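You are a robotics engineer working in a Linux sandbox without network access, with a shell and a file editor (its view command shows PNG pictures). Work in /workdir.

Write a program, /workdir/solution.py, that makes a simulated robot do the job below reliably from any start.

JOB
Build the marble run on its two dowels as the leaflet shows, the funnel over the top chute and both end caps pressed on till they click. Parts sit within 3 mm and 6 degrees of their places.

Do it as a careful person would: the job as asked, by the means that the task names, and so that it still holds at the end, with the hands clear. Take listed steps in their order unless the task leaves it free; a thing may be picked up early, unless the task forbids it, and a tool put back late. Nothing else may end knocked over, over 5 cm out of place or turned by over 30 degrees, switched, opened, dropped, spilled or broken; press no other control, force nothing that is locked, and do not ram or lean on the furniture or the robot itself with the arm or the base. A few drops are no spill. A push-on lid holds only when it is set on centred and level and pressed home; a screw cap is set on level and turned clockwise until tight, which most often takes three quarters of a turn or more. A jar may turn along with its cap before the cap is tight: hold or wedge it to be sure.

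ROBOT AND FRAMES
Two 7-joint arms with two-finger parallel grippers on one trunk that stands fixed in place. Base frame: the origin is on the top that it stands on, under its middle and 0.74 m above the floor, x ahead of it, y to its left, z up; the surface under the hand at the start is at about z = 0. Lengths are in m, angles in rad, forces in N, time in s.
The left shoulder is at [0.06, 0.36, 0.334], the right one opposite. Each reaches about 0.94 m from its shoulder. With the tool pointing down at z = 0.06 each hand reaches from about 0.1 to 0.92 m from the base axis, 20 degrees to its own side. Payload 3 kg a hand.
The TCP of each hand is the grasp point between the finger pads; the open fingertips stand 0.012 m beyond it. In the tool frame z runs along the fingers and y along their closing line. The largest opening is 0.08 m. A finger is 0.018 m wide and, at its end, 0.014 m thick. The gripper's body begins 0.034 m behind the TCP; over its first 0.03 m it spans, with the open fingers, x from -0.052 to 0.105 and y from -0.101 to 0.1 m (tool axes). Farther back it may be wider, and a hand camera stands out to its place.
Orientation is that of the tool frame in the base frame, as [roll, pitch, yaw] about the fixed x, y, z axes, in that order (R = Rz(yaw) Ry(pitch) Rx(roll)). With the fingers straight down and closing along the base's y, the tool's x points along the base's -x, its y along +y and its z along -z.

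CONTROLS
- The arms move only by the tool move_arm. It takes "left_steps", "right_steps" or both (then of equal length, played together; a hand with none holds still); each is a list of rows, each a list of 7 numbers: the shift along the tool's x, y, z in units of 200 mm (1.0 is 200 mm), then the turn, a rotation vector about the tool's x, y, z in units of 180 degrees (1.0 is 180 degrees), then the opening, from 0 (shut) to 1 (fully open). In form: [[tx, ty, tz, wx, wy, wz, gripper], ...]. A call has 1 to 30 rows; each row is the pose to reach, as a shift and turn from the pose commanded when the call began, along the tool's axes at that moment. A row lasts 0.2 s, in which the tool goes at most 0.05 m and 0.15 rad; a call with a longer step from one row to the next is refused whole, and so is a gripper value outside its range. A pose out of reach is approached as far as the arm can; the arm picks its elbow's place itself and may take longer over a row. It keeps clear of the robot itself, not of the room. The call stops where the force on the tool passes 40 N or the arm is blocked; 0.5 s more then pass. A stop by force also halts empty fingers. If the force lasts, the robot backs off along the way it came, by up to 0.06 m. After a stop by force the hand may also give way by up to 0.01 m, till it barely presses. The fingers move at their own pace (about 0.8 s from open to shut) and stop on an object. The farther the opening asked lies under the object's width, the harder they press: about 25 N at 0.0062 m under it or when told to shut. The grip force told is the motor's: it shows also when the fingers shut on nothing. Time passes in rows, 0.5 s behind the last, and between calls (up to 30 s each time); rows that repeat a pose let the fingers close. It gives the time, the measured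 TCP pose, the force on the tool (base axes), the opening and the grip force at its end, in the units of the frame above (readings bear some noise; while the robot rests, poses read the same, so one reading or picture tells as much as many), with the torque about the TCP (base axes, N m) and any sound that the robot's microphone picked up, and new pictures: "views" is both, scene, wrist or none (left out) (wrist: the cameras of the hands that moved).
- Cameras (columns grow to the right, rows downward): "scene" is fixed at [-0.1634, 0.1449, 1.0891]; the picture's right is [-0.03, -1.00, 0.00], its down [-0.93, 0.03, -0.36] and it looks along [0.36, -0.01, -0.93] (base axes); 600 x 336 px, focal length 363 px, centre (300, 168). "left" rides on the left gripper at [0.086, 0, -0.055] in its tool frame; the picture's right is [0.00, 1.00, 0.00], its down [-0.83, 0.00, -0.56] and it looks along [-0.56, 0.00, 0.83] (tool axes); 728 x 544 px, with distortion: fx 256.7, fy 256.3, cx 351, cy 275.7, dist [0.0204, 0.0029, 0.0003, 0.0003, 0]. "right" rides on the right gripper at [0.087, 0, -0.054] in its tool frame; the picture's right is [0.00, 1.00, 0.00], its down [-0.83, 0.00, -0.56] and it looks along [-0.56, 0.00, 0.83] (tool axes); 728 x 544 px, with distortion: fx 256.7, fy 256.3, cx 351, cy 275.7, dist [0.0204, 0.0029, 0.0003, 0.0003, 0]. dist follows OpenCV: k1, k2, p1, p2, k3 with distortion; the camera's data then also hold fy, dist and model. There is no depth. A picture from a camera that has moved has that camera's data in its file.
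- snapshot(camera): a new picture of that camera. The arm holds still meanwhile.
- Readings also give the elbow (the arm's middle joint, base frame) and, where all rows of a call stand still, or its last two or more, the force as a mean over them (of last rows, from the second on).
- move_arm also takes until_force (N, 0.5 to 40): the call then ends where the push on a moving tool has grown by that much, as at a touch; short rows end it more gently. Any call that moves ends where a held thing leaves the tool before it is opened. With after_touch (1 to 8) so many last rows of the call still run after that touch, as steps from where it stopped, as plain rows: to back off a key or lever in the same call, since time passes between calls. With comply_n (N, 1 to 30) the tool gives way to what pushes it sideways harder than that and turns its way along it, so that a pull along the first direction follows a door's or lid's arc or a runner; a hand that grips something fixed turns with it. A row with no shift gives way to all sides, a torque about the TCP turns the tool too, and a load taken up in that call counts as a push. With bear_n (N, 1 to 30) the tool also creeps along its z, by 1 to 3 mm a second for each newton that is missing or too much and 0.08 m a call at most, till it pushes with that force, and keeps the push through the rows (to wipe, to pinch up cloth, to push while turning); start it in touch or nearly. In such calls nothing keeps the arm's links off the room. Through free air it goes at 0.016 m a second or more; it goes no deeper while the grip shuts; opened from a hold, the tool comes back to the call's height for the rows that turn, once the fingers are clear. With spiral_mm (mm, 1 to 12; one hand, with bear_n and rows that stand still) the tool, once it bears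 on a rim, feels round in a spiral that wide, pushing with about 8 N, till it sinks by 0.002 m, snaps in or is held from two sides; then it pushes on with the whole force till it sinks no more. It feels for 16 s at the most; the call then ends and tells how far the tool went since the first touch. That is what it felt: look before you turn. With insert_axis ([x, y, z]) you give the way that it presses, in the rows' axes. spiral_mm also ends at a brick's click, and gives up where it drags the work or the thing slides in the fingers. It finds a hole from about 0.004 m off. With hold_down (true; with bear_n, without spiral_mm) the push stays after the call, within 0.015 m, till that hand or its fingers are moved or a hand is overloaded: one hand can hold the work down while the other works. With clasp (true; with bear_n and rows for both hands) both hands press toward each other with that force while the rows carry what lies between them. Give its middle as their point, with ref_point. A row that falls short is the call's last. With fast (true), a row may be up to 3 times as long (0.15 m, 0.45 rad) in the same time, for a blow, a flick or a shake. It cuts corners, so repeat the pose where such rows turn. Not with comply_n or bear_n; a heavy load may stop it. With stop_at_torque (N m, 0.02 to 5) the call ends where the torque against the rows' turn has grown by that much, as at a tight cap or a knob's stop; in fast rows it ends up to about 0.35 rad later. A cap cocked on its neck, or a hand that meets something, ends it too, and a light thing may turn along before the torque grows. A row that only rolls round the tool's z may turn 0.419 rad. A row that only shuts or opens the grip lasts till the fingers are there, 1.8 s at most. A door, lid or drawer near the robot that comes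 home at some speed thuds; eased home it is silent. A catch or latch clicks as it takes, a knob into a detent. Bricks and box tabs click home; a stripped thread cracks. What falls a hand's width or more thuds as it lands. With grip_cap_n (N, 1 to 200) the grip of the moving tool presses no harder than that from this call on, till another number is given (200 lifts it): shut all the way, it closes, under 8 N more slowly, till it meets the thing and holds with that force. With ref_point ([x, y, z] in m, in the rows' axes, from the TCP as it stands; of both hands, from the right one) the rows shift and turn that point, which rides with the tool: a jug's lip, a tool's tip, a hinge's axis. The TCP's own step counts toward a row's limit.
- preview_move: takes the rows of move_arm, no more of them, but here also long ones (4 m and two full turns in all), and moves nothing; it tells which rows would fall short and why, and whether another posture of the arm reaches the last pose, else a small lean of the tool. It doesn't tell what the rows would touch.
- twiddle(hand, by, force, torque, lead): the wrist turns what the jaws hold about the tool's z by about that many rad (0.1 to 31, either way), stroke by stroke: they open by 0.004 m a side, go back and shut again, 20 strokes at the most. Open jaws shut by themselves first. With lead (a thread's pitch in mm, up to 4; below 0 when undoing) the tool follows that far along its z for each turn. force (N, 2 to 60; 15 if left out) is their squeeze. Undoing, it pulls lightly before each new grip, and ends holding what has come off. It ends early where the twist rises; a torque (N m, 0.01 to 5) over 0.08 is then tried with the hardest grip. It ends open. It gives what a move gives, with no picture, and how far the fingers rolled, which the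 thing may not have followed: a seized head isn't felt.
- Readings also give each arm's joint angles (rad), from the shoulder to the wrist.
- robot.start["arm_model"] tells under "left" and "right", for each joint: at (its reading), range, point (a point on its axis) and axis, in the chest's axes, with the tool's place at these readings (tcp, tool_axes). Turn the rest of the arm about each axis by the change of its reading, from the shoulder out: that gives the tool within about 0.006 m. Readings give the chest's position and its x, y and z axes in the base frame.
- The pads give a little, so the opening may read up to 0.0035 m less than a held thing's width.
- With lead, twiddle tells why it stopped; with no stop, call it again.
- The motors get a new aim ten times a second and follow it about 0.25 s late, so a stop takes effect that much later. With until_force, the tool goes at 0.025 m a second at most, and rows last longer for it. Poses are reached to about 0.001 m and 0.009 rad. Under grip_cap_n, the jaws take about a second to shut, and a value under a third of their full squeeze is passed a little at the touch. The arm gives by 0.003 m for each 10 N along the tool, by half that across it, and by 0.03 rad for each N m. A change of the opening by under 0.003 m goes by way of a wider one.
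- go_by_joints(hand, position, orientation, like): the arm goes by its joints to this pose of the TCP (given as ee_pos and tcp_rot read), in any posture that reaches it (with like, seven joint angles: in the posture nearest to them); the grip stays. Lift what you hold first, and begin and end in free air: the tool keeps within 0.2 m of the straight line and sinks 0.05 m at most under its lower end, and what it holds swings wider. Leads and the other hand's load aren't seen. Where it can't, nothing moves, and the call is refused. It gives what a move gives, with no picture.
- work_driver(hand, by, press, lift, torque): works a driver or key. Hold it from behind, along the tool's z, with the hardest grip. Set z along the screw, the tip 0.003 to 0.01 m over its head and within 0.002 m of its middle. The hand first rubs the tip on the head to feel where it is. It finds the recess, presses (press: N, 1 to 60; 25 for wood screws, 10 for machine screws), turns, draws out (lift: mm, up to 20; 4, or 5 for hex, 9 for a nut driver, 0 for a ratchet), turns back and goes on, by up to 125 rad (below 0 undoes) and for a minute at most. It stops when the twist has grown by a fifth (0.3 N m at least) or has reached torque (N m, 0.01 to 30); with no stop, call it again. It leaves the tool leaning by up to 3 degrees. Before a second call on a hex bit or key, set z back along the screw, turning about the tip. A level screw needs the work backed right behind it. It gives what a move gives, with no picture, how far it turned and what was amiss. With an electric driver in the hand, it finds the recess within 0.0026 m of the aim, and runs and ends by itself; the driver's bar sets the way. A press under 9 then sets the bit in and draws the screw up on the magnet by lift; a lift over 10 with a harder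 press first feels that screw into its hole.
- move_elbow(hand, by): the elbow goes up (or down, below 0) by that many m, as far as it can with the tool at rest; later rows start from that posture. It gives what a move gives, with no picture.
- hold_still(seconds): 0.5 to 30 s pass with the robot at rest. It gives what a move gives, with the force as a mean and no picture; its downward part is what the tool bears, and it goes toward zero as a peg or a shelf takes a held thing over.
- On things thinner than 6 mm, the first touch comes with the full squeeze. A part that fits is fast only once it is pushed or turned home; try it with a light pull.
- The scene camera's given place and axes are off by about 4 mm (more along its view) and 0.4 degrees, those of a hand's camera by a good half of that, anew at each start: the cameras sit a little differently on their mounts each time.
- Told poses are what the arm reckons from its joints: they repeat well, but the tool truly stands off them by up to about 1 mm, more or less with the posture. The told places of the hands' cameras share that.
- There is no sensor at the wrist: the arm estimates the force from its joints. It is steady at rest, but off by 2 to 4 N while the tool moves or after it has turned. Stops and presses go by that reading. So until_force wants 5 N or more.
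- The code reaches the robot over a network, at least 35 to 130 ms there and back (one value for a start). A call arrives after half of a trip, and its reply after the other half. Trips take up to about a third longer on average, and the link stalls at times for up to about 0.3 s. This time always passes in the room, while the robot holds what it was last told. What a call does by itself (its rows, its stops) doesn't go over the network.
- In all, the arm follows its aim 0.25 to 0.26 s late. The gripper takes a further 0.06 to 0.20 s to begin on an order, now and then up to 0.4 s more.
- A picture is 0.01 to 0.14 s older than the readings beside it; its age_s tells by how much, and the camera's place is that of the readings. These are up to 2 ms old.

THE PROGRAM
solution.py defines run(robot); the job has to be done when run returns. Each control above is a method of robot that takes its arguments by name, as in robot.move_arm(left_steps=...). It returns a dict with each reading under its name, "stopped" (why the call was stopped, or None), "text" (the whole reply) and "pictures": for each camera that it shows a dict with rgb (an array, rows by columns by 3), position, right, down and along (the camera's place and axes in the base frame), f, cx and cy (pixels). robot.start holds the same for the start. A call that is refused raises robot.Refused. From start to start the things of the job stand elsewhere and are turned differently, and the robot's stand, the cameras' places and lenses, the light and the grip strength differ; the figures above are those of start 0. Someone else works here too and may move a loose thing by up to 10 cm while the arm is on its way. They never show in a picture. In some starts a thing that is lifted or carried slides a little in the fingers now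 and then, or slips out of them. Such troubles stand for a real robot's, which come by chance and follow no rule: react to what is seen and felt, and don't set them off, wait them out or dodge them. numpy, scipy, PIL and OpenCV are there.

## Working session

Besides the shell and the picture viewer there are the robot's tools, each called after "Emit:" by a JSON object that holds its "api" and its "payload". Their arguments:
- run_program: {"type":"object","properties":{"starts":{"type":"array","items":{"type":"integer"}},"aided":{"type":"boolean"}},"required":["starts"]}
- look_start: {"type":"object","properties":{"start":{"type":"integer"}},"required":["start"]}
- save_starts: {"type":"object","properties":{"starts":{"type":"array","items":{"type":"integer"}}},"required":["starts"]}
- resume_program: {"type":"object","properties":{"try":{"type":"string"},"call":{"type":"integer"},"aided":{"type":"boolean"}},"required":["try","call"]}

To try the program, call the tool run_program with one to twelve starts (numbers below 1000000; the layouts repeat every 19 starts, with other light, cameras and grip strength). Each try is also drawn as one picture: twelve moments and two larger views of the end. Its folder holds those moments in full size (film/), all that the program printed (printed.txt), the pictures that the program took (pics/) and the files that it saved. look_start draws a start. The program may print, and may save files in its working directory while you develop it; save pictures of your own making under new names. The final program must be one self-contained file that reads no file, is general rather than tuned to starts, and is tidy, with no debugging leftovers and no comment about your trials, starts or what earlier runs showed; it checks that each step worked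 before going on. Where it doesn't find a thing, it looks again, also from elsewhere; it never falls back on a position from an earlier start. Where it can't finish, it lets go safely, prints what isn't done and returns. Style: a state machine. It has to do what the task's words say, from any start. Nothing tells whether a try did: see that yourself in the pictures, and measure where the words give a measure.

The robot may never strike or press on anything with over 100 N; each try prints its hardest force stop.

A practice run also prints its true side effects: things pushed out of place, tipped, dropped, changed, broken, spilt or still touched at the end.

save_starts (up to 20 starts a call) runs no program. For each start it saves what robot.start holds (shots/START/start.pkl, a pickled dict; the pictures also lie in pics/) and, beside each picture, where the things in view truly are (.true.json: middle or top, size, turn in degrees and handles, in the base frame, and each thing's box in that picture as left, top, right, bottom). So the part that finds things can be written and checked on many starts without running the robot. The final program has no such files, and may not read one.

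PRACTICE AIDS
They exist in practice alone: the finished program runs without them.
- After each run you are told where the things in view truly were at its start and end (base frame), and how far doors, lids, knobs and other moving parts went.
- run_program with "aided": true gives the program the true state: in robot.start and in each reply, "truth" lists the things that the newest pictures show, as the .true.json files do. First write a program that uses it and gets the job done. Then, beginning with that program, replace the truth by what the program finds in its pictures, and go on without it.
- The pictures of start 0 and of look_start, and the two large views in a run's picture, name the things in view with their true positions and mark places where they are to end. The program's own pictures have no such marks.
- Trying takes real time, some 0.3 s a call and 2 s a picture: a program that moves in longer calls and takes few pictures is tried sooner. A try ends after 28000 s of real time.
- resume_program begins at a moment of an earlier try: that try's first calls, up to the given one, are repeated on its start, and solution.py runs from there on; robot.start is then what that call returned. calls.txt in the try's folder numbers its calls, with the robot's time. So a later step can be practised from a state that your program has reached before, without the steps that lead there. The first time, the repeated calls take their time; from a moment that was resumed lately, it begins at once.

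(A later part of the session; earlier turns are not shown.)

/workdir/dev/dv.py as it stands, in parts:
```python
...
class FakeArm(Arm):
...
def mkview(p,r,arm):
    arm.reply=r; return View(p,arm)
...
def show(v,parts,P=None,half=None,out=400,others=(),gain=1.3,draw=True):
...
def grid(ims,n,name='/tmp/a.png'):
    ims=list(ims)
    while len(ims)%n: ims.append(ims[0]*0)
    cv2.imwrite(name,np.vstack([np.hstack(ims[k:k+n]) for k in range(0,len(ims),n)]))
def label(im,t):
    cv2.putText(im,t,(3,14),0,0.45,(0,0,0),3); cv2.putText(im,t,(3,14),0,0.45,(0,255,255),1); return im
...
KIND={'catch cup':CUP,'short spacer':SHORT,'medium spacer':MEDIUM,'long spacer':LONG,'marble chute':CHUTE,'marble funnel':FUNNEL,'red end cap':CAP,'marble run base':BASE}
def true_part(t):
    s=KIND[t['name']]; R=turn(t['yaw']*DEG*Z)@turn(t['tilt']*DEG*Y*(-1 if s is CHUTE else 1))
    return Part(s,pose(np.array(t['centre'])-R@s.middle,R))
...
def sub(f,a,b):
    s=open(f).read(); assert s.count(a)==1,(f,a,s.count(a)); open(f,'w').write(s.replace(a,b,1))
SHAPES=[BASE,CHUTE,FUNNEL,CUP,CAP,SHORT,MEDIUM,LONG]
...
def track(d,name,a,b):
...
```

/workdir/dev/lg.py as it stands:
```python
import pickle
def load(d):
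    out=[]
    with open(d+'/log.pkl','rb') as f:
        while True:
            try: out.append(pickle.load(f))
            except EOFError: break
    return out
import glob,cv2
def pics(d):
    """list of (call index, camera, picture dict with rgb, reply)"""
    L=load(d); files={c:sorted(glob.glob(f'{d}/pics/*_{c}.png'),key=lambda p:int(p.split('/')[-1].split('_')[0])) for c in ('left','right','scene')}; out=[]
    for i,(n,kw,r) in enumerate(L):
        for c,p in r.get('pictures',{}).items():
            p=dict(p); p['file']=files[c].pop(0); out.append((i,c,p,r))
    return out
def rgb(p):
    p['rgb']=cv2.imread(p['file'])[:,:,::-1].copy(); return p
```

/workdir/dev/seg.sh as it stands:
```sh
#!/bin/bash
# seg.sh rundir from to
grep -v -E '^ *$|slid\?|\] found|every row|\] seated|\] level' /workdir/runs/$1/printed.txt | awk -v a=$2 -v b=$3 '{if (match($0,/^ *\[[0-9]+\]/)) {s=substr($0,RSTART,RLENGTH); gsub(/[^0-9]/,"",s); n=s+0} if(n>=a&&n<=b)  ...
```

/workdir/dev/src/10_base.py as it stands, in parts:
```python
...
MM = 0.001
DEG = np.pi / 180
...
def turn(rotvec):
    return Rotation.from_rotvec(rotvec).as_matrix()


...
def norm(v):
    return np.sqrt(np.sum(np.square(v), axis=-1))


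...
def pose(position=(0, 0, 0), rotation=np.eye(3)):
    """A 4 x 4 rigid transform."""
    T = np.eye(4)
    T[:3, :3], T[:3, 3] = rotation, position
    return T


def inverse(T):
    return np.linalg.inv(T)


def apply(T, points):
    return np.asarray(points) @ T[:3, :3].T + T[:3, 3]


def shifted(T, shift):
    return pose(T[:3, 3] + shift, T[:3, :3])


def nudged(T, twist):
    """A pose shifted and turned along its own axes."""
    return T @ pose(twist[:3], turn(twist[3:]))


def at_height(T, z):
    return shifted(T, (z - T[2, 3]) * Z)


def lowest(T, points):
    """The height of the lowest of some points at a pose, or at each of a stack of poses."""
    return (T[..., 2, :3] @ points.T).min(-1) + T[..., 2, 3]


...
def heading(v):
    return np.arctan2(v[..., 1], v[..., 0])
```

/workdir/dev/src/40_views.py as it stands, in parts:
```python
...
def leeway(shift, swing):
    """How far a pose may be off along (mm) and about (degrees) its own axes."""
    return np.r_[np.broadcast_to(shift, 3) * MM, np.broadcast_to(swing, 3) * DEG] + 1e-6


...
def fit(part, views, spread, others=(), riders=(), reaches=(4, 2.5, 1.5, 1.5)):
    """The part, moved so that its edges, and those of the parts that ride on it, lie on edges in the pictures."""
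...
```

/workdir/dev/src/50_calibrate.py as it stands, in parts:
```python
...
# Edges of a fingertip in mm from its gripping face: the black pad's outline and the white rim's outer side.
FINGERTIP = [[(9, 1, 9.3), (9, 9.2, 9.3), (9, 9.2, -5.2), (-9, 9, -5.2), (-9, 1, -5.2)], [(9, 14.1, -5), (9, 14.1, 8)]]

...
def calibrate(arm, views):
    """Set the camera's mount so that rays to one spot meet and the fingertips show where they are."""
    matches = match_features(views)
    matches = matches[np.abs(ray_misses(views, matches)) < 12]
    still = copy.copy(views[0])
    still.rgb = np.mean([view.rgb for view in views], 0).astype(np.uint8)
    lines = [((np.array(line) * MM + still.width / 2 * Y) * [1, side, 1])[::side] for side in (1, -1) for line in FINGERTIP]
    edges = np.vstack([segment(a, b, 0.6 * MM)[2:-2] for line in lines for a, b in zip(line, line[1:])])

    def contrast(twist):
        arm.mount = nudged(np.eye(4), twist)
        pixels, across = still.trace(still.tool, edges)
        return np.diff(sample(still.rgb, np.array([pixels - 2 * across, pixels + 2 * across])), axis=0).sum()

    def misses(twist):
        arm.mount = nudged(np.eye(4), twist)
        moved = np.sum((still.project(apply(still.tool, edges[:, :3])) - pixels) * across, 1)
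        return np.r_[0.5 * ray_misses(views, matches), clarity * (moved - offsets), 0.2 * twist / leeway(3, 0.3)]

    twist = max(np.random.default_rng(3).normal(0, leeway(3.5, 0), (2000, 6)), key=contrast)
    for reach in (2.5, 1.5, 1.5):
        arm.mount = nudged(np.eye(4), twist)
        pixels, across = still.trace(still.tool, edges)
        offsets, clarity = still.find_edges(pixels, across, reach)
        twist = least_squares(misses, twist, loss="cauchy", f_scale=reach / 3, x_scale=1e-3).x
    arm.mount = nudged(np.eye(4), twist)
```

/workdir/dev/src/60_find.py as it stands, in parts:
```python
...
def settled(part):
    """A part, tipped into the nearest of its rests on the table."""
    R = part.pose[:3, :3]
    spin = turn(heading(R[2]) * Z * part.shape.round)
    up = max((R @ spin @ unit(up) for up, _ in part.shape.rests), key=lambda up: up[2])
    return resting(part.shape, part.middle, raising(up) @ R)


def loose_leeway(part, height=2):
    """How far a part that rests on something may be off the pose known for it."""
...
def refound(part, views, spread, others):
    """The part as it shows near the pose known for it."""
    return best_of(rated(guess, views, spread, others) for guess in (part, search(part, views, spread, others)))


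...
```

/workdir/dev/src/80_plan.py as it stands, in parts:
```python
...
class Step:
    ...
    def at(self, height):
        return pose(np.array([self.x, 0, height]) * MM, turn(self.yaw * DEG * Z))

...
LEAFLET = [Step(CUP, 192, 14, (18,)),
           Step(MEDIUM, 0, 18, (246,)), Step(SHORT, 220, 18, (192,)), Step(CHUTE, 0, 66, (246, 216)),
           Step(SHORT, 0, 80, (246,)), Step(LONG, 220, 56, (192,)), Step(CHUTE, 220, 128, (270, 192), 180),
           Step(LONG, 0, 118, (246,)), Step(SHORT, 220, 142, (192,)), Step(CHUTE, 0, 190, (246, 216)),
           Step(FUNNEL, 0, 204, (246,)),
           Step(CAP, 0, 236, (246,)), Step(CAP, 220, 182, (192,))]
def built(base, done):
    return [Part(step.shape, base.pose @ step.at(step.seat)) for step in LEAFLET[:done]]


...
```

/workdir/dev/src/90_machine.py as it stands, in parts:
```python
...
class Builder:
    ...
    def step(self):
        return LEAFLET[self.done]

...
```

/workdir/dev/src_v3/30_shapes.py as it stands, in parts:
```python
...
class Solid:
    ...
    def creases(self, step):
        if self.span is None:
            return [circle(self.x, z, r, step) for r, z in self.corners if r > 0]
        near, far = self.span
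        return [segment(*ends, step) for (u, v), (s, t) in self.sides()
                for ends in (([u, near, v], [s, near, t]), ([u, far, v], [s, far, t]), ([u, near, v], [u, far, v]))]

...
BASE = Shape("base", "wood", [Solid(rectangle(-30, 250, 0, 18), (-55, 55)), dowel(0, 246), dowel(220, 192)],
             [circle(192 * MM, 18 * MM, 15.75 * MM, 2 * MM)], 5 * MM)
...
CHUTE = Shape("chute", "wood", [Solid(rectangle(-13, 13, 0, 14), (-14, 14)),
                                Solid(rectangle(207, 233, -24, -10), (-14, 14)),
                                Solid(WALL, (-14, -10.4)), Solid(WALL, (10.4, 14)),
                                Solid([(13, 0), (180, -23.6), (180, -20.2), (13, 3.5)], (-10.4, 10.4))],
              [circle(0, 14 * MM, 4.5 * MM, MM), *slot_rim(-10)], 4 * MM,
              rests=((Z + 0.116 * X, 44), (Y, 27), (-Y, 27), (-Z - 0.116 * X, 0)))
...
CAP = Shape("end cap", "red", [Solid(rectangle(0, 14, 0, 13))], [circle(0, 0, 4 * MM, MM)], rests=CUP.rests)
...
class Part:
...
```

```bash
cd /workdir/dev; python - <<'E'
from dv import sub
f='src/50_calibrate.py'
sub(f,"[[(9, 1, 9.3), (9, 9.2, 9.3), (9, 9.2, -5.2), (-9, 9, -5.2), (-9, 1, -5.2)], [(9, 14.1, -5), (9, 14.1, 8)]]","[[(9, 1, 9.1), (9, 9.27, 9.1), (9, 9.27, -5)], [(7.5, 9.1, -6), (-9, 9, -6), (-9, 1, -6)],\n             [(9, 14.1, -5), (9, 14.1, 8)]]")
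sub(f,"0.2 * twist / leeway(3, 0.3)]","twist / leeway((1.5, 1.5, 2.5), 0.15)]")
sub(f,"leeway(3.5, 0)","leeway((2.5, 2.5, 3.5), 0)")
E
python t25.py; cat > replay.py <<'E'
# replays the estimation chain of first attempts offline
import dv,re,sys
from dv import *
NAME={s.name:s for s in SHAPES}
def vec(s): return np.array(list(map(float,s.split())))
def part_from(m):
    s=NAME[m[0]]; R=Rotation.from_euler('xyz',vec(m[2])*DEG).as_matrix(); return Part(s,pose(vec(m[1])*MM-R@s.middle,R))
PART=r'([a-z ]+) \[(.*?)\] \[(.*?)\] sc \S+(?: <err.*?>)?'
def attempts(d):
    cur=None; base=None
    for l in open(d+'/printed.txt'):
        m=re.match(r'\[(\d+)\] (.*)',l)
        if not m: continue
        n,l=int(m[1]),m[2]
        if m:=re.match(r'STEP (\d+) (\w*) (left|right) .* w(\d+) pick',l): cur=dict(done=int(m[1]),side=m[3],width=int(m[4])) if not m[2] else None
        if (m:=re.match('(?:found|level) '+PART,l)) and m[1]=='base':
            if l[0]=='l' or float(l.split('sc ')[1][:4])>.33: base=part_from(m.groups())
        if cur is None: continue
        if m:=re.match('close '+PART+r' \[(.*?)\]',l):
            p=part_from(m.groups()); p.pose=shifted(p.pose,-vec(m[4])*MM); cur.update(close=n,part=p)
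        if l.startswith('grip'): cur['grip']=n
        if l.startswith('in hand') and 'grip' in cur: cur.update(hand=n,base=base); yield cur; cur=None
def run_of(d):
    L=lg.load(d); P=[x for x in lg.pics(d) if x[1]!='scene' and x[0]>0]; arms={s:FakeArm(s,L[0][2]) for s in('left','right')}
    M=pickle.load(open('cache/mounts_new.pkl','rb'))
    for s,a in arms.items(): a.mount=nudged(np.eye(4),M[os.path.basename(d),s])
    def views(a,b):
        out=[]
        for i,c,p,r in P:
            if a<=i<=b:
                v=mkview(lg.rgb(dict(p)),r,arms[c]); v.call=i; v.raw=r.get('truth') or []; v.truth=[true_part(t) for t in v.raw if t['name'] in KIND]; out.append(v)
        return out
    for t in attempts(d):
        a=arms[t['side']]; a.reply=L[t['grip']][2]; t['tool']=a.pose
        t['cv']=views(t['close'],t['close'])[0]; t['vs']=views(t['grip'],t['hand']); t['name']=f"{d[-2:]}:{t['hand']}"; yield t
def true_of(v,p): return min([t for t in v.truth if t.shape is p.shape],key=lambda t:norm(t.middle-p.middle),default=None)
def inyaw(v,e): return turn(-(heading(v.tool[:3,1])+np.pi/2)*Z)@e/MM
E
cat > t26.py <<'E'
from replay import *
R=[]
for d in sys.argv[1:]:
  for t in run_of(d):
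    p,cv,vs=t['part'],t['cv'],t['vs']; step=LEAFLET[t['done']]; stack=built(t['base'],t['done']); r=dict(name=t['name'],shape=p.shape.name,side=t['side']); v=vs[-1]
    seen=refound(p,[cv],loose_leeway(p,0.7),[t['base'],*stack]); tr=true_of(cv,p)
    if not tr: continue
    r['close']=np.r_[inyaw(cv,seen.middle-tr.middle),seen.score]
    low=lowest(p.pose,p.shape.creases[:,:3])
    if p.shape.round and abs(low)<2.5*MM: p=settled(p)
    seen=refound(p,[cv],loose_leeway(p,0.2),[t['base'],*stack]); r['close0']=np.r_[inyaw(cv,seen.middle-tr.middle),seen.score]
    tool=inverse(seen.pose)@t['tool']; 
    if t['width']<10: continue
    tool=shifted(tool,-(tool[:3,3]*[p.shape is not CHUTE,1,0]@tool[:3,1])*tool[:3,1])
    part=Part(p.shape,v.tool@inverse(tool),hinge=pose(tool[:3,3],turn((heading(tool[:3,1])-90*DEG)*Z))); tr=true_of(v,part); tb=true_of(v,t['base'])
    if not tr or not tb: continue
    r['prior']=np.r_[inyaw(v,part.middle-tr.middle),0]; spin=0 if p.shape.round else 0.7 if p.shape is CHUTE else 5
    for sp in (4,0.3):
        f=fit(part,[v],leeway((sp,0.3,sp),(0.2,0.1 if p.shape.round else .5,spin))); r[f'firm{sp}']=np.r_[inyaw(v,f.middle-tr.middle),f.score]
    tip=step.at(step.entries[0])[:3,3]
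    for nm,rid,sp in (('plain',0,leeway((3,3,1),(.3,.3,1))),('ride',1,leeway((3,3,1),(.3,.3,1))),('tight',0,leeway((3,3,.1),(.03,.03,1))),('mid',0,leeway((3,3,.1),(.15,.15,1)))):
        b=fit(Part(BASE,at_height(t['base'].pose,0),hinge=pose(tip) if nm in('tight','mid') else None),vs,sp,[f]+stack*(1-rid),stack*rid)
        r[nm]=np.r_[inyaw(v,apply(b.pose,tip)-apply(tb.pose,tip)),b.score]
    r['yaw']=[x['yaw'] for x in v.raw if 'run base' in x['name']][0]
    R.append(r)
pickle.dump(R,open(f'/tmp/r{sys.argv[1][-2:]}.pkl','wb'))
E
cat > t27.py <<'E'
import pickle,glob,numpy as np,sys
np.set_printoptions(precision=2,suppress=True,sign=' ',floatmode='fixed',linewidth=200)
R=sum((pickle.load(open(f,'rb')) for f in glob.glob('/tmp/r??.pkl')),[])
keys=[k for k,v in R[0].items() if isinstance(v,np.ndarray)]
for g in sys.argv[1:] or ('cup','spacer','cap','chute','funnel'):
    S=[r for r in R if g in r['shape'] and r.get('yaw',-90)==-90]; print(g,len(S))
    for k in keys:
        v=np.array([r[k] for r in S if k in r]); print(f'  {k:8} mean {v[:,:3].mean(0)} sd {v[:,:3].std(0)} max {np.abs(v[:,:3]).max(0)} sc {np.percentile(v[:,3],[0,10,50])}')
E
rm -f /tmp/r??.pkl; time ./two.sh t26.py ../runs/019_start*; python t27.py
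```

```text
[[-1.51 -1.32  0.17  0.17 -0.24 -0.12  1.16  0.92 -0.09 -0.01]
 [-1.57 -1.43  0.05  0.16 -0.17 -0.07  1.43  1.13 -0.12 -0.01]]
[[0.32 0.34 0.11 0.17 0.19 0.18 0.32 0.37 0.16 0.15]
 [0.3  0.28 0.08 0.08 0.11 0.11 0.32 0.37 0.1  0.14]]
left [ 0.09  0.92 -0.73 -0.02  0.06 -0.03] [1.47 1.68 2.69 0.13 0.15 0.12] [3.96 4.26 7.73 0.29 0.31 0.3 ]
 vs sift [-0.29  0.26 -0.3   0.03  0.02  0.01] [1.12 1.42 1.35 0.16 0.11 0.05] [2.91 3.75 3.86 0.35 0.32 0.11]
right [ 0.11  0.83 -0.79 -0.04  0.07 -0.  ] [1.48 1.26 2.5  0.13 0.13 0.17] [4.2  3.56 6.14 0.26 0.34 0.35]
 vs sift [-0.63  0.29 -1.16 -0.01  0.07  0.02] [0.59 0.54 1.09 0.05 0.07 0.02] [1.75 1.34 3.55 0.13 0.19 0.05]
cup 11
  close    mean [-0.41 -0.09  0.28] sd [ 0.55  0.35  0.69] max [ 1.15  0.57  1.49] sc [ 0.53  0.58  0.66]
  close0   mean [-0.50 -0.07  0.03] sd [ 0.60  0.34  0.06] max [ 1.51  0.59  0.13] sc [ 0.52  0.58  0.65]
  prior    mean [-0.66 -0.11  0.07] sd [ 0.59  0.43  0.38] max [ 1.50  0.82  0.57] sc [ 0.00  0.00  0.00]
  firm4    mean [-0.29 -0.10  1.28] sd [ 0.39  0.68  0.45] max [ 0.87  1.16  1.79] sc [ 0.53  0.53  0.60]
  firm0.3  mean [-0.77 -0.09  0.44] sd [ 0.42  0.65  0.37] max [ 1.48  1.14  0.94] sc [ 0.48  0.48  0.57]
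  plain    mean [-94.97  -0.15   0.68] sd [ 57.98  85.36   0.16] max [ 130.86  100.92    0.98] sc [ 0.71  0.75  0.78]
  ride     mean [-94.97  -0.15   0.68] sd [ 57.98  85.36   0.16] max [ 130.86  100.92    0.98] sc [ 0.71  0.75  0.78]
  tight    mean [-94.89  -0.17   0.03] sd [ 57.95  85.42   0.01] max [ 130.77  100.99    0.04] sc [ 0.64  0.69  0.72]
  mid      mean [-94.86  -0.15   0.03] sd [ 57.97  85.41   0.01] max [ 130.77  100.98    0.04] sc [ 0.70  0.70  0.76]
spacer 60
  close    mean [-0.25  0.02  0.48] sd [ 0.71  0.51  0.50] max [ 1.83  1.10  1.45] sc [ 0.38  0.63  0.76]
  close0   mean [-0.46  0.03  0.06] sd [ 0.76  0.52  0.19] max [ 2.40  1.06  0.98] sc [ 0.38  0.62  0.75]
  prior    mean [-0.58  0.07 -0.11] sd [ 0.62  0.39  0.40] max [ 2.31  1.32  0.92] sc [ 0.00  0.00  0.00]
  firm4    mean [-0.24  0.02  0.88] sd [ 0.95  0.44  0.55] max [ 5.74  1.12  1.99] sc [ 0.37  0.54  0.65]
  firm0.3  mean [-0.73  0.02  0.30] sd [ 0.62  0.43  0.44] max [ 2.32  1.16  1.41] sc [ 0.42  0.48  0.59]
  plain    mean [-0.20  0.03  0.61] sd [ 0.68  0.53  0.43] max [ 1.68  1.21  1.52] sc [ 0.24  0.59  0.71]
  ride     mean [-0.10 -0.02  0.38] sd [ 0.85  0.51  0.58] max [ 3.00  1.25  1.55] sc [ 0.34  0.50  0.60]
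  tight    mean [ 0.13  0.06  0.03] sd [ 0.70  0.54  0.02] max [ 2.02  1.54  0.10] sc [ 0.22  0.57  0.69]
  mid      mean [-0.06  0.04  0.02] sd [ 0.68  0.54  0.02] max [ 2.11  1.28  0.08] sc [ 0.22  0.58  0.70]
cap 12
  close    mean [-0.70 -0.24 -1.37] sd [ 0.55  0.45  0.46] max [ 2.20  1.01  2.26] sc [ 0.61  0.63  0.70]
  close0   mean [-0.35 -0.24 -0.55] sd [ 0.60  0.47  0.06] max [ 2.00  1.07  0.71] sc [ 0.60  0.61  0.68]
  prior    mean [-0.49  0.16 -0.04] sd [ 0.54  0.55  0.32] max [ 1.24  1.18  0.58] sc [ 0.00  0.00  0.00]
  firm4    mean [-1.15  0.09 -0.36] sd [ 0.49  0.69  0.45] max [ 1.78  1.49  1.16] sc [ 0.50  0.52  0.56]
  firm0.3  mean [-0.63  0.10  0.09] sd [ 0.54  0.68  0.36] max [ 1.28  1.42  0.78] sc [ 0.43  0.46  0.51]
  plain    mean [-0.39  0.11  0.35] sd [ 0.59  0.84  0.26] max [ 1.03  1.75  0.72] sc [ 0.60  0.74  0.80]
  ride     mean [-0.11 -0.01 -0.09] sd [ 0.67  0.63  0.78] max [ 1.50  1.56  1.85] sc [ 0.42  0.45  0.57]
  tight    mean [-0.17  0.18  0.01] sd [ 0.76  0.84  0.01] max [ 1.82  1.59  0.03] sc [ 0.59  0.69  0.80]
  mid      mean [-0.36  0.12  0.01] sd [ 0.72  0.81  0.01] max [ 1.31  1.55  0.03] sc [ 0.61  0.73  0.80]
chute 25
  close    mean [-0.15 -0.10  0.50] sd [ 0.70  0.45  0.41] max [ 1.79  0.91  1.25] sc [ 0.43  0.49  0.58]
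  close0   mean [-0.21 -0.10  0.35] sd [ 0.66  0.46  0.59] max [ 1.76  0.95  1.58] sc [ 0.40  0.47  0.58]
  prior    mean [-0.36 -0.04  0.14] sd [ 0.70  0.47  0.65] max [ 1.72  1.06  1.33] sc [ 0.00  0.00  0.00]
  firm4    mean [ 0.07 -0.13  0.69] sd [ 0.80  0.49  0.62] max [ 2.03  1.10  2.06] sc [ 0.36  0.52  0.59]
  firm0.3  mean [-0.34 -0.14  0.37] sd [ 0.71  0.49  0.56] max [ 1.57  1.09  1.25] sc [ 0.40  0.51  0.58]
  plain    mean [-0.13 -0.13  0.96] sd [ 0.70  0.70  0.45] max [ 1.96  1.48  1.47] sc [ 0.29  0.41  0.58]
  ride     mean [-0.21 -0.03  0.72] sd [ 0.87  0.88  0.84] max [ 3.82  2.53  3.38] sc [ 0.23  0.40  0.52]
  tight    mean [-0.10 -0.26  0.04] sd [ 0.56  0.58  0.03] max [ 1.59  1.71  0.11] sc [ 0.28  0.40  0.55]
  mid      mean [-0.20 -0.20  0.04] sd [ 0.58  0.68  0.03] max [ 1.55  1.79  0.11] sc [ 0.29  0.40  0.55]
funnel 7
  close    mean [-0.06  0.05  0.47] sd [ 0.54  0.64  0.40] max [ 0.84  0.97  1.14] sc [ 0.62  0.62  0.67]
  close0   mean [-0.25  0.05  0.07] sd [ 0.62  0.66  0.52] max [ 1.40  1.03  0.74] sc [ 0.60  0.61  0.66]
  prior    mean [-0.63  0.10  0.20] sd [ 0.92  1.58  0.32] max [ 1.93  3.34  0.71] sc [ 0.00  0.00  0.00]
  firm4    mean [-0.64  0.26  0.61] sd [ 0.85  1.33  0.54] max [ 2.37  3.00  1.83] sc [ 0.29  0.33  0.50]
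  firm0.3  mean [-0.77  0.25  0.45] sd [ 0.97  1.31  0.24] max [ 2.20  2.95  0.77] sc [ 0.28  0.33  0.50]
  plain    mean [-0.15 -0.03  0.12] sd [ 0.38  0.44  0.28] max [ 0.94  0.70  0.66] sc [ 0.27  0.50  0.77]
  ride     mean [-0.41  0.01 -0.02] sd [ 0.54  0.48  0.60] max [ 1.40  1.05  1.09] sc [ 0.34  0.48  0.62]
  tight    mean [ 0.09 -0.14  0.00] sd [ 0.60  0.46  0.00] max [ 1.27  0.68  0.01] sc [ 0.27  0.49  0.77]
  mid      mean [-0.09 -0.07  0.00] sd [ 0.51  0.44  0.01] max [ 0.89  0.69  0.02] sc [ 0.27  0.49  0.77]
real	0m25.763s
user	0m47.564s
sys	0m1.452s
```

```bash
cd /workdir/dev; python - <<'E'
from dv import sub
f='src/50_calibrate.py'
sub(f,"[[(9, 1, 9.1), (9, 9.27, 9.1), (9, 9.27, -5)], [(7.5, 9.1, -6), (-9, 9, -6), (-9, 1, -6)],\n             [(9, 14.1, -5), (9, 14.1, 8)]]","[[(9, 1, 9.6), (9, 9.5, 9.6), (9, 9.5, -4.5)], [(7.5, 8.85, -5), (-9, 8.85, -5), (-9, 1, -5)],\n             [(9, 14.35, -4.5), (9, 14.35, 8)]]")
sub('t26.py',"        r[nm]=np.r_[inyaw(v,apply(b.pose,tip)-apply(tb.pose,tip)),b.score]","        r[nm]=np.r_[inyaw(v,apply(b.pose,tip)-apply(tb.pose,tip)),b.score]")
sub('t26.py',"tip=step.at(step.entries[0])[:3,3]","tip=step.at(step.entries[0])[:3,3]\n    if t['done']==0: t['base']=tb")
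E
python t25.py; ./two.sh t26.py ../runs/019_start*; python t27.py | cut -c1-100
```

```text
[[ 0.3   0.53  0.02  0.03 -0.03 -0.01  0.43  0.22  0.06  0.14]
 [ 0.3   0.45 -0.07  0.   -0.    0.02  0.63  0.47  0.01  0.12]]
[[0.24 0.27 0.11 0.16 0.08 0.1  0.23 0.29 0.15 0.15]
 [0.25 0.24 0.07 0.07 0.14 0.12 0.36 0.42 0.1  0.13]]
left [ 0.07 -0.05  0.11 -0.09  0.06 -0.05] [1.48 1.64 2.68 0.14 0.15 0.12] [4.05 3.94 6.87 0.39 0.31 0.34]
 vs sift [-0.3  -0.72  0.54 -0.04  0.02 -0.01] [1.12 1.42 1.36 0.15 0.11 0.05] [2.91 4.75 3.94 0.39 0.33 0.12]
right [ 0.1  -0.17  0.06 -0.14  0.07 -0.01] [1.49 1.25 2.49 0.13 0.13 0.17] [4.23 2.91 5.54 0.33 0.34 0.35]
 vs sift [-0.65 -0.71 -0.31 -0.11  0.07  0.01] [0.6  0.53 1.1  0.05 0.07 0.03] [1.78 1.68 2.69 0.23 0.19 0.07]
cup 11
  close    mean [ 0.40 -0.10  0.08] sd [ 0.56  0.35  0.65] max [ 1.71  0.56  1.56] sc [ 0.54  0.60  
  close0   mean [ 0.37 -0.08 -0.00] sd [ 0.60  0.35  0.06] max [ 1.73  0.56  0.17] sc [ 0.53  0.60  
  prior    mean [ 0.21 -0.10  0.04] sd [ 0.57  0.42  0.39] max [ 1.30  0.80  0.55] sc [ 0.00  0.00  
  firm4    mean [ 0.45 -0.10  0.37] sd [ 0.39  0.67  0.47] max [ 1.15  1.15  0.91] sc [ 0.53  0.53  
  firm0.3  mean [ 0.29 -0.10  0.11] sd [ 0.39  0.67  0.40] max [ 0.89  1.14  0.59] sc [ 0.52  0.53  
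  plain    mean [ 0.20 -0.08 -0.09] sd [ 0.45  0.56  0.21] max [ 0.84  1.13  0.47] sc [ 0.68  0.73  
  ride     mean [ 0.20 -0.08 -0.09] sd [ 0.45  0.56  0.21] max [ 0.84  1.13  0.47] sc [ 0.68  0.73  
  tight    mean [ 0.20 -0.09 -0.01] sd [ 0.45  0.55  0.03] max [ 0.81  1.14  0.05] sc [ 0.68  0.74  
  mid      mean [ 0.19 -0.09 -0.01] sd [ 0.45  0.56  0.03] max [ 0.82  1.14  0.05] sc [ 0.68  0.74  
spacer 60
  close    mean [ 0.33  0.02  0.02] sd [ 0.69  0.51  0.55] max [ 2.30  1.06  1.36] sc [ 0.38  0.64  
  close0   mean [ 0.37  0.02 -0.02] sd [ 0.69  0.51  0.22] max [ 2.22  1.07  0.89] sc [ 0.37  0.66  
  prior    mean [ 0.23  0.07 -0.16] sd [ 0.60  0.39  0.45] max [ 1.69  1.32  1.13] sc [ 0.00  0.00  
  firm4    mean [ 0.31  0.01 -0.01] sd [ 0.55  0.44  0.46] max [ 1.47  1.11  1.27] sc [ 0.49  0.55  
  firm0.3  mean [ 0.22  0.01 -0.11] sd [ 0.56  0.44  0.43] max [ 1.61  1.12  1.06] sc [ 0.49  0.54  
  plain    mean [ 0.04  0.04 -0.28] sd [ 0.74  0.53  0.40] max [ 1.89  1.24  1.30] sc [ 0.27  0.59  
  ride     mean [ 0.13 -0.02 -0.55] sd [ 0.81  0.51  0.61] max [ 2.34  1.24  2.14] sc [ 0.34  0.50  
  tight    mean [ 0.19  0.07 -0.02] sd [ 0.71  0.54  0.02] max [ 1.67  1.64  0.08] sc [ 0.26  0.59  
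  mid      mean [ 0.17  0.05 -0.01] sd [ 0.70  0.53  0.02] max [ 1.63  1.20  0.06] sc [ 0.26  0.59  
cap 12
  close    mean [ 0.01 -0.23 -1.58] sd [ 0.56  0.47  0.59] max [ 1.53  1.08  2.54] sc [ 0.60  0.60  
  close0   mean [ 0.40 -0.23 -0.60] sd [ 0.56  0.50  0.07] max [ 1.19  1.16  0.75] sc [ 0.59  0.60  
  prior    mean [ 0.26  0.18 -0.09] sd [ 0.51  0.55  0.35] max [ 1.15  1.18  0.75] sc [ 0.00  0.00  
  firm4    mean [-0.57  0.10 -1.32] sd [ 0.57  0.69  0.43] max [ 1.44  1.49  2.12] sc [ 0.51  0.51  
  firm0.3  mean [ 0.33  0.13 -0.18] sd [ 0.48  0.65  0.33] max [ 1.59  1.32  0.59] sc [ 0.38  0.43  
  plain    mean [-0.03  0.12 -0.46] sd [ 0.57  0.83  0.25] max [ 1.35  1.76  0.91] sc [ 0.61  0.74  
  ride     mean [ 0.36 -0.00 -1.05] sd [ 0.60  0.63  0.77] max [ 1.40  1.54  2.85] sc [ 0.43  0.45  
  tight    mean [ 0.13  0.18 -0.02] sd [ 0.58  0.84  0.01] max [ 1.68  1.63  0.04] sc [ 0.59  0.73  
  mid      mean [ 0.25  0.12 -0.01] sd [ 0.55  0.82  0.01] max [ 1.66  1.53  0.03] sc [ 0.60  0.73  
chute 25
  close    mean [ 0.09 -0.07 -0.22] sd [ 0.65  0.45  0.36] max [ 2.01  0.92  0.85] sc [ 0.44  0.49  
  close0   mean [ 0.03 -0.07  0.18] sd [ 0.68  0.45  0.51] max [ 2.12  0.91  1.58] sc [ 0.42  0.44  
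  prior    mean [-0.12 -0.02 -0.03] sd [ 0.75  0.46  0.56] max [ 1.96  1.09  1.05] sc [ 0.00  0.00  
  firm4    mean [ 0.19 -0.12 -0.38] sd [ 0.79  0.48  0.54] max [ 2.18  1.14  1.41] sc [ 0.41  0.52  
  firm0.3  mean [-0.03 -0.14 -0.17] sd [ 0.81  0.48  0.55] max [ 2.00  1.08  1.00] sc [ 0.40  0.49  
  plain    mean [ 0.06 -0.03  0.10] sd [ 0.81  0.99  0.58] max [ 3.47  3.65  1.99] sc [ 0.29  0.45  
  ride     mean [ 0.11 -0.11 -0.28] sd [ 0.76  1.02  0.82] max [ 3.16  2.92  2.49] sc [ 0.23  0.40  
  tight    mean [ 0.13 -0.24 -0.00] sd [ 0.45  0.60  0.03] max [ 1.20  1.70  0.06] sc [ 0.29  0.44  
  mid      mean [ 0.12 -0.15  0.00] sd [ 0.53  0.67  0.03] max [ 1.68  1.50  0.05] sc [ 0.29  0.45  
funnel 7
  close    mean [ 0.23  0.09 -0.50] sd [ 0.56  0.59  0.40] max [ 1.26  0.96  1.03] sc [ 0.62  0.63  
  close0   mean [ 0.22  0.09 -0.51] sd [ 0.60  0.58  0.44] max [ 1.35  0.95  0.96] sc [ 0.62  0.62  
  prior    mean [-0.04  0.11 -0.38] sd [ 0.85  1.55  0.42] max [ 1.71  3.28  1.31] sc [ 0.00  0.00  
  firm4    mean [-0.07  0.29 -0.35] sd [ 0.92  1.29  0.63] max [ 2.03  3.01  1.11] sc [ 0.30  0.34  
  firm0.3  mean [-0.13  0.28 -0.43] sd [ 0.89  1.27  0.43] max [ 1.89  2.96  1.10] sc [ 0.28  0.34  
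  plain    mean [-0.03 -0.02 -0.41] sd [ 0.40  0.35  0.27] max [ 0.66  0.55  0.81] sc [ 0.28  0.49  
  ride     mean [-0.05  0.02 -0.80] sd [ 0.58  0.49  0.53] max [ 1.20  1.09  1.72] sc [ 0.34  0.48  
  tight    mean [ 0.18 -0.11 -0.01] sd [ 0.64  0.51  0.00] max [ 1.46  0.84  0.01] sc [ 0.28  0.49  
  mid      mean [ 0.16 -0.02 -0.01] sd [ 0.58  0.36  0.00] max [ 1.19  0.49  0.01] sc [ 0.28  0.50  
```

```bash
cd /workdir/dev; python - <<'E'
from dv import sub
f='src/50_calibrate.py'
sub(f,"[[(9, 1, 9.6), (9, 9.5, 9.6), (9, 9.5, -4.5)], [(7.5, 8.85, -5), (-9, 8.85, -5), (-9, 1, -5)],\n             [(9, 14.35, -4.5), (9, 14.35, 8)]]","[[(9, 1, 9.6), (9, 9.45, 9.6), (9, 9.45, -4.5)], [(7.5, 8.8, -5.35), (-9, 8.8, -5.35), (-9, 1, -5.35)],\n             [(9, 14.33, -4.5), (9, 14.33, 8)]]")
E
python t25.py | head -2; ./two.sh t26.py ../runs/019_start*; python t27.py spacer | cut -c1-110; cat > x.py <<'E'
from replay import *
R=sum((pickle.load(open(f,'rb')) for f in glob.glob('/tmp/r??.pkl')),[])
print([(r['name'],r['shape'][:5],round(r['mid'][3],2),round(r['ride'][3],2)) for r in R if 'mid' in r and r['mid'][3]<.45])
print([(r['name'],r['firm0.3']) for r in R if 'mid' in r and r['shape']=='funnel'])
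ims=[]
for d,calls in (('67',[115,'cap']),('66',['funnel',318]),('73',['funnel'])):
  for t in run_of('../runs/019_start'+d):
    if t['hand'] in calls or t['part'].shape.name in calls: ims.append(label(cv2.resize(t['vs'][-1].rgb[40:480,130:570,::-1].copy(),(480,480)),t['name']))
    if 'cap' in calls and t['done']==11:
        p=refound(t['part'],[t['cv']],loose_leeway(t['part'],.2),[]); ims.append(show(t['cv'],[p],out=480,draw=False)); v=t['vs'][-1]; ims.append(show(v,[true_of(v,Part(CAP,v.tool))],out=480,draw=False))
grid(ims,3)
E
python x.py
```

```text
[[-0.25 -0.04  0.13  0.14 -0.12 -0.09  0.21 -0.02  0.    0.09]
 [-0.23 -0.09  0.03  0.14 -0.09 -0.06  0.38  0.2  -0.04  0.07]]
spacer 60
  close    mean [ 0.24  0.02  0.13] sd [ 0.68  0.51  0.54] max [ 2.09  1.06  1.35] sc [ 0.38  0.65  0.76]
  close0   mean [ 0.22  0.03 -0.01] sd [ 0.70  0.52  0.20] max [ 2.07  1.08  0.82] sc [ 0.37  0.64  0.76]
  prior    mean [ 0.09  0.07 -0.15] sd [ 0.60  0.39  0.42] max [ 1.58  1.32  1.15] sc [ 0.00  0.00  0.00]
  firm4    mean [ 0.27  0.01  0.21] sd [ 0.56  0.44  0.46] max [ 1.56  1.11  1.67] sc [ 0.49  0.53  0.65]
  firm0.3  mean [ 0.06  0.01 -0.01] sd [ 0.57  0.44  0.40] max [ 1.51  1.12  0.92] sc [ 0.49  0.52  0.65]
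  plain    mean [ 0.02  0.04 -0.09] sd [ 0.71  0.53  0.40] max [ 1.75  1.22  1.07] sc [ 0.26  0.59  0.71]
  ride     mean [ 0.12 -0.02 -0.34] sd [ 0.81  0.51  0.59] max [ 2.47  1.23  1.91] sc [ 0.34  0.50  0.59]
  tight    mean [ 0.16  0.06 -0.00] sd [ 0.70  0.54  0.02] max [ 1.58  1.63  0.05] sc [ 0.26  0.58  0.71]
  mid      mean [ 0.12  0.05 -0.00] sd [ 0.68  0.53  0.02] max [ 1.53  1.16  0.05] sc [ 0.26  0.59  0.71]
[('58:353', 'funne', np.float64(0.28), np.float64(0.34)), ('59:230', 'chute', np.float64(0.43), np.float64(0.41)), ('59:322', 'funne', np.float64(0.43), np.float64(0.34)), ('64:265', 'long ', np.float64(0.26), np.float64(0.34)), ('66:189', 'chute', np.float64(0.39), np.float64(0.34)), ('67:115', 'chute', np.float64(0.29), np.float64(0.23))]
[('57:267', array([-0.87, -0.35,  0.51,  0.46])), ('58:353', array([0.4 , 0.04, 0.05, 0.68])), ('59:322', array([-0.25,  0.89, -0.05,  0.6 ])), ('60:271', array([0.25, 2.  , 0.15, 0.22])), ('65:290', array([ 0.8 ,  0.6 , -0.28,  0.37])), ('66:380', array([-0.7 , -1.67, -0.43,  0.49])), ('67:281', array([-1.93,  2.93, -0.85,  0.28])), ('68:280', array([ 0.49,  0.15, -0.12,  0.61])), ('73:337', array([-0.93,  0.76, -0.29,  0.53])), ('74:536', array([ 0.19,  0.19, -0.35,  0.66]))]
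```

View /tmp/a.png

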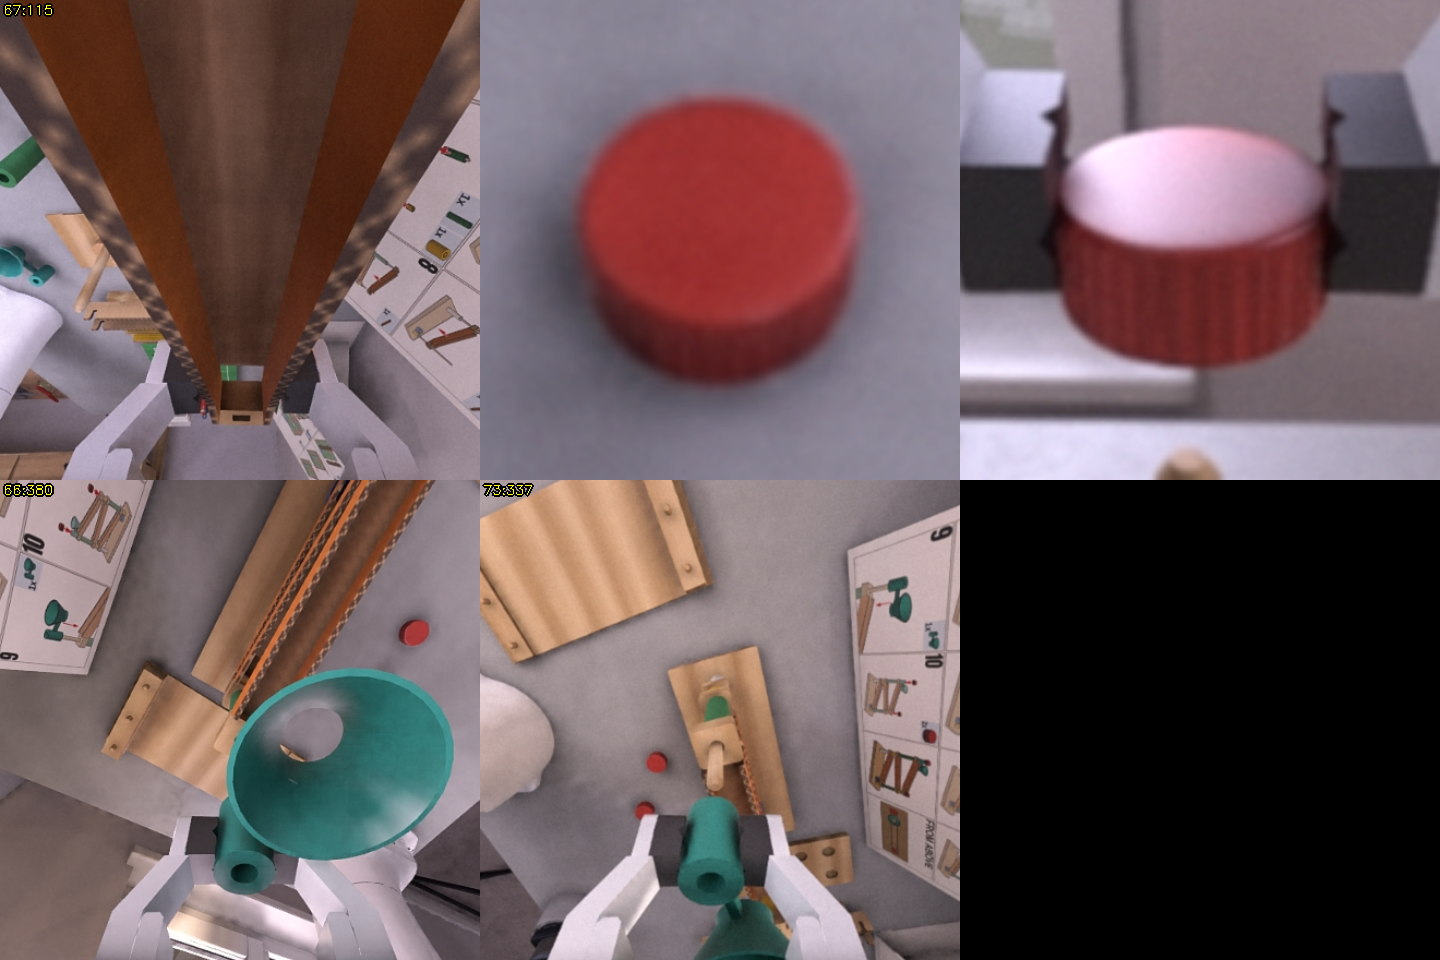

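```bash
cd /workdir/dev; for s in 57 58 59 60 65 66 67 68 73 74; do echo "== $s"; grep -E "(in hand|verify) funnel" ../runs/019_start$s/printed.txt | cut -c1-170; done; cat > x.py <<'E'
from dv import *
for s,a in ((66,379),(73,336)):
    L=lg.load(f'../runs/019_start{s}'); print([(i,t['yaw']) for i in range(a,a+40) for t in L[i][2].get('truth') or [] if 'funnel' in t['name']])
track('019_start58','marble chute',89,101)
E
python x.py;  W=190 ./seg.sh 019_start58 80 87 | grep STEP;  W=190 ./seg.sh 019_start58 153 215 | grep -v TOUCH | head -20; grep -h " w4 " ../runs/019*/printed.txt
```

```text
== 57
[267] in hand funnel [363.3 174.4 287.4] [  0.1   0.1 -91.4] sc 0.58 <err [0.3 0.4 1.4] y-92 t0> [-0.6 -0.4  1.3] [-0.1  0.  -1.4] 18.80
[274] verify funnel [364.  173.5 222.9] [ -0.    0.4 -92. ] sc 0.49 <err [ 0.  -0.5  0.9] y-91 t2>
== 58
[353] in hand funnel [364.9 123.7 288.1] [  0.1   0.1 -89.8] sc 0.69 <err [-0.1 -0.3  0.1] y-90 t0> [0.4 0.  0.5] [0.1 0.1 0.3] 19.50
[360] verify funnel [365.5 123.8 221. ] [  0.1   0.2 -89.8] sc 0.66 <err [ 0.5 -0.2 -1. ] y-90 t2>
== 59
[322] in hand funnel [365.7 124.  287.1] [  0.5  -1.2 -89.1] sc 0.65 <err [ 0.7 -0.   0.1] y-89 t2> [-0.2  0.7 -0.1] [ 0.4 -1.2  1.4] 18.60
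[329] verify funnel [365.8 124.6 222.3] [  0.    0.2 -90.8] sc 0.56 <err [ 0.8 -0.4  0.3] y-91 t2>
== 60
[271] in hand funnel [361.6 425.  287.7] [ -0.3   0.  -95.6] sc 0.63 <err [-0.4 -0.   0.7] y-95 t0> [ 0.3 -0.3  0.6] [-0.4  0.1 -5. ] 18.60
[278] verify funnel [363.9 424.7 221.9] [  0.1   0.4 -90.3] sc 0.51 <err [-0.1 -0.3 -0.1] y-91 t2>
== 65
[290] in hand funnel [363.8 124.7 290. ] [  0.2  -0.2 -91.5] sc 0.71 <err [-0.2 -0.3 -0. ] y-91 t0> [-0.2 -0.6  0. ] [ 0.1 -0.1 -1.6] 18.60
[298] verify funnel [364.8 125.3 221.8] [  0.1   0.1 -89.5] sc 0.40 <err [-0.2  0.3 -0.2] y-91 t2>
== 66
[380] in hand funnel [315.  174.7 287.5] [ -0.2   0.5 -87.5] sc 0.72 <err [-1.  -0.3  0.5] y-87 t1> [-0.3 -0.4  0.4] [-0.1  0.4  2. ] 18.60
[387] verify funnel [315.5 174.3 221.8] [  0.    0.1 -86.7] sc 0.41 <err [-2.5  0.3 -0.2] y-85 t2>
== 67
[281] in hand funnel [361.9 124.8 286.2] [  0.2   0.8 -96.2] sc 0.65 <err [ 0.9 -0.2  0.2] y-96 t1> [0.  0.3 0.9] [ 0.3  0.6 -6. ] 18.20
[288] verify funnel [365.8 124.7 222.1] [  0.2  -0.  -90. ] sc 0.41 <err [ 1.8 -0.3  0.1] y-91 t2>
== 68
[280] in hand funnel [366.2 422.7 287. ] [  0.1   1.  -88.7] sc 0.61 <err [ 0.2 -0.3 -0. ] y-89 t1> [-0.9  0.1  0.4] [0.2 1.1 1.6] 18.90
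[287] verify funnel [364.4 422.4 221.2] [  0.1   0.2 -91.3] sc 0.60 <err [-0.6 -0.6 -0.8] y-90 t2>
== 73
[337] in hand funnel [365.4 324.7 287.4] [  0.1   0.  -89.1] sc 0.55 <err [-0.6 -0.3  0.4] y-88 t0> [ 0.1 -0.6  1.2] [0.1 0.1 0.2] 18.80
[344] verify funnel [366.9 324.7 222.5] [ -0.    0.5 -86.8] sc 0.49 <err [-0.1 -0.3  0.5] y-87 t2>
== 74
[536] in hand funnel [365.1 124.9 285.8] [ -0.2  -0.3 -87.8] sc 0.67 <err [ 0.1 -0.1 -0.2] y-88 t0> [ 0.3 -0.4 -0.3] [-0.2 -0.2  2. ] 18.80
[543] verify funnel [364.4 124.5 221.5] [ -0.    0.4 -89.9] sc 0.63 <err [-0.6  0.5 -0.5] y-89 t2>
[(379, -88.0), (380, -87.0), (381, -89.0), (382, -89.0), (383, -89.0), (384, -86.0), (385, -86.0), (386, -85.0), (387, -85.0), (388, -85.0), (389, -85.0), (390, -85.0), (391, -85.0), (392, -85.0), (393, -85.0), (394, -85.0), (395, -85.0), (396, -85.0), (397, -85.0), (398, -85.0), (399, -85.0), (400, -85.0), (401, -85.0), (402, -85.0), (403, -85.0), (404, -85.0), (405, -85.0), (406, -85.0), (407, -85.0), (408, -85.0), (409, -85.0), (410, -85.0), (411, -85.0), (412, -85.0), (413, -85.0), (414, -85.0), (415, -85.0), (416, -85.0), (417, -85.0), (418, -85.0)]
[(336, -88.0), (337, -88.0), (338, -88.0), (339, -88.0), (340, -88.0), (341, -87.0), (342, -87.0), (343, -87.0), (344, -87.0), (345, -87.0), (346, -87.0), (347, -87.0), (348, -87.0), (349, -87.0), (350, -87.0), (351, -87.0), (352, -87.0), (353, -87.0), (354, -87.0), (355, -87.0), (356, -87.0), (357, -87.0), (358, -87.0), (359, -87.0), (360, -87.0), (361, -86.0), (362, -86.0), (363, -86.0), (364, -86.0), (365, -86.0), (366, -86.0), (367, -86.0), (368, -86.0), (369, -86.0), (370, -86.0), (371, -86.0), (372, -86.0), (373, -86.0), (374, -86.0), (375, -86.0)]
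89 270.2 [340.  284.1  65.6] [0.0, 1.0, -3.2] w 0.0092 0.0 ([380.0, 272.0, 34.0], -180.0, 0, [45.4, 13.4, 22.5]) 
90 272.6 [340.  283.9  37.4] [-0.8, 2.4, 1.6] w 0.0092 0.1 ([380.0, 272.0, 34.0], -180.0, 0, [39.6, 12.5, -5.1]) 
91 273.9 [340.  283.9  37.7] [-1.2, 3.0, 0.5] w 0.0025 28.9 ([380.0, 272.0, 34.0], -180.0, 1, [39.8, 12.2, -4.9]) 
92 275.3 [339.7 283.9  67.7] [0.1, 0.0, 0.0] w 0.0025 28.5 ([380.0, 272.0, 64.0], -180.0, 1, [40.1, 12.2, -4.9]) 
93 281.9 [291.6   5.4 339.7] [0.5, -0.2, 3.2] w 0.0025 28.5 ([300.0, 47.0, 340.0], -84.0, 6, [40.4, 12.3, -4.6]) 
94 284.4 [222.8   5.5 270.7] [-1.0, 0.9, 3.2] w 0.0025 29.4 ([235.0, 46.0, 267.0], -90.0, 0, [40.4, 12.2, -4.5]) 
95 287.2 [462.8   6.2 270.3] [-1.7, -1.0, 0.7] w 0.0025 29.1 ([475.0, 47.0, 267.0], -90.0, 0, [40.6, 12.1, -5.2]) 
96 288.9 [353.   13.  270.7] [-1.0, -0.2, 1.0] w 0.0025 28.7 ([365.0, 53.0, 267.0], -90.0, 2, [40.1, 11.6, -4.4]) 
97 289.9 [352.8  12.7 258.9] [-0.2, -0.7, 1.5] w 0.0025 28.6 ([365.0, 53.0, 255.0], -90.0, 2, [40.4, 11.7, -4.3]) 
98 291.4 [352.9  12.6 253.1] [-1.4, -0.2, 1.9] w 0.0025 29.3 ([365.0, 53.0, 250.0], -90.0, 2, [40.3, 11.6, -5.1]) 
99 294.0 [353.1  13.2 242.5] [-0.5, -0.9, 1.6] w 0.0025 28.9 ([365.0, 54.0, 240.0], -90.0, 3, [40.6, 11.5, -5.4]) 
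100 295.6 [353.1  13.3 242.5] [-0.4, -0.5, 1.3] w 0.0025 29.3 ([365.0, 54.0, 240.0], -90.0, 3, [40.5, 11.5, -5.5]) 
101 297.0 [353.1  13.3 242.5] [-0.2, -0.5, 1.2] w 0.0025 29.3 ([365.0, 54.0, 240.0], -90.0, 3, [40.5, 11.5, -5.5]) 
[83] STEP 3  left chute cost 14.5 w4 pick [340 284  37] yaw 1 pitch 12 grasp [150 -12   1] yaw 180 pitch 12 to [353   6  68] yaw 90 pitch 12
[156] retarget 5.96
[187] STEP 3  left chute cost 3.5 w28 pick [428 380  20] yaw 183 pitch -18 grasp [92  0  7] yaw 180 pitch -25 to [365  63  73] yaw 90 pitch -25
[195] close chute [446.6 381.5  13.4] [ 2.2 -7.2  2.3] sc 0.52 <err [0.6 0.5 0.4] y3 t7> [-0.5  0.  -0.1]
[197] at pick [ 0.4  0.2 -0.4] 34.00
[198] grip 26.70 [-0.3 -0.3 -1.1]
[202] in hand chute [475.4  45.3 266.1] [ -0.1   0.4 -89.8] sc 0.61 <err [0.4 0.3 0.1] y-90 t0> [-0.3 -0.6  1. ] [-0.1  0.6  0.1] 26.70
[202] retarget 0.55
[202] base base [365.3  45.  124.1] [  0.   -0.1 -89.9] sc 0.63 <err [0.3 0.  1.1] y-90 t0> [-0.4 -0.3  0.7]
[206] entry 0.26 [-0.5  0.1  0.3] [-2.8  1.2 -1.6]
[207] in hand chute [365.3  45.5 237.7] [ -0.1   0.1 -89.9] sc 0.62 <err [ 0.3  0.5 -0.3] y-90 t1> [-0.3  0.7 -0.2] [-0.1  0.2 -0.1] 26.70
[210] entry -0.05 [ 0.5  0.  -0.1] [0.8 0.8 0.5]
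[211] in hand chute [365.4  44.9 207.9] [ -0.2  -0.  -90. ] sc 0.51 <err [ 0.4 -0.1 -0.1] y-90 t1> [ 0.4 -0.2 -0.2] [-0.1 -0.1 -0. ] 26.70
[213] down -0.18 [ 0.2 -0.3 -0.2] [ 0.2  0.  -0.1]
[215] verify chute [365.6  44.9  64.3] [ -0.1  -0.1 -89.9] sc 0.50 <err [ 0.6 -0.1  0.3] y-90 t0>
[215] STEP 4  left short spacer cost 2.8 w20 pick [131 -99  16] yaw 340 pitch 21 grasp [ 0  0 17] yaw 0 pitch 21 to [365 155 242] yaw 30 pitch 21
[168] STEP 6  right chute cost 10.5 w4 pick [375 347  45] yaw 7 pitch -20 grasp [103 -12   9] yaw 180 pitch -20 to [379  88 138] yaw 270 pitch -20
[83] STEP 3  left chute cost 14.5 w4 pick [340 284  37] yaw 1 pitch 12 grasp [150 -12   1] yaw 180 pitch 12 to [353   6  68] yaw 90 pitch 12
[134] STEP 3 DETOUR left chute cost 25.7 w4 pick [283 337  43] yaw 177 pitch -25 grasp [128 -12   6] yaw 0 pitch -25 to [207  74  57] yaw 90 pitch -10
[174] STEP 6  left chute cost 10.9 w4 pick [270 628  43] yaw 164 pitch -20 grasp [117 -12   7] yaw 360 pitch -20 to [378 351 135] yaw 90 pitch -20
[296] STEP 9  left chute cost 17.3 w4 pick [303 482  51] yaw 6 pitch 12 grasp [ 62 -12  14] yaw 180 pitch 12 to [354 293 204] yaw 91 pitch 12
```

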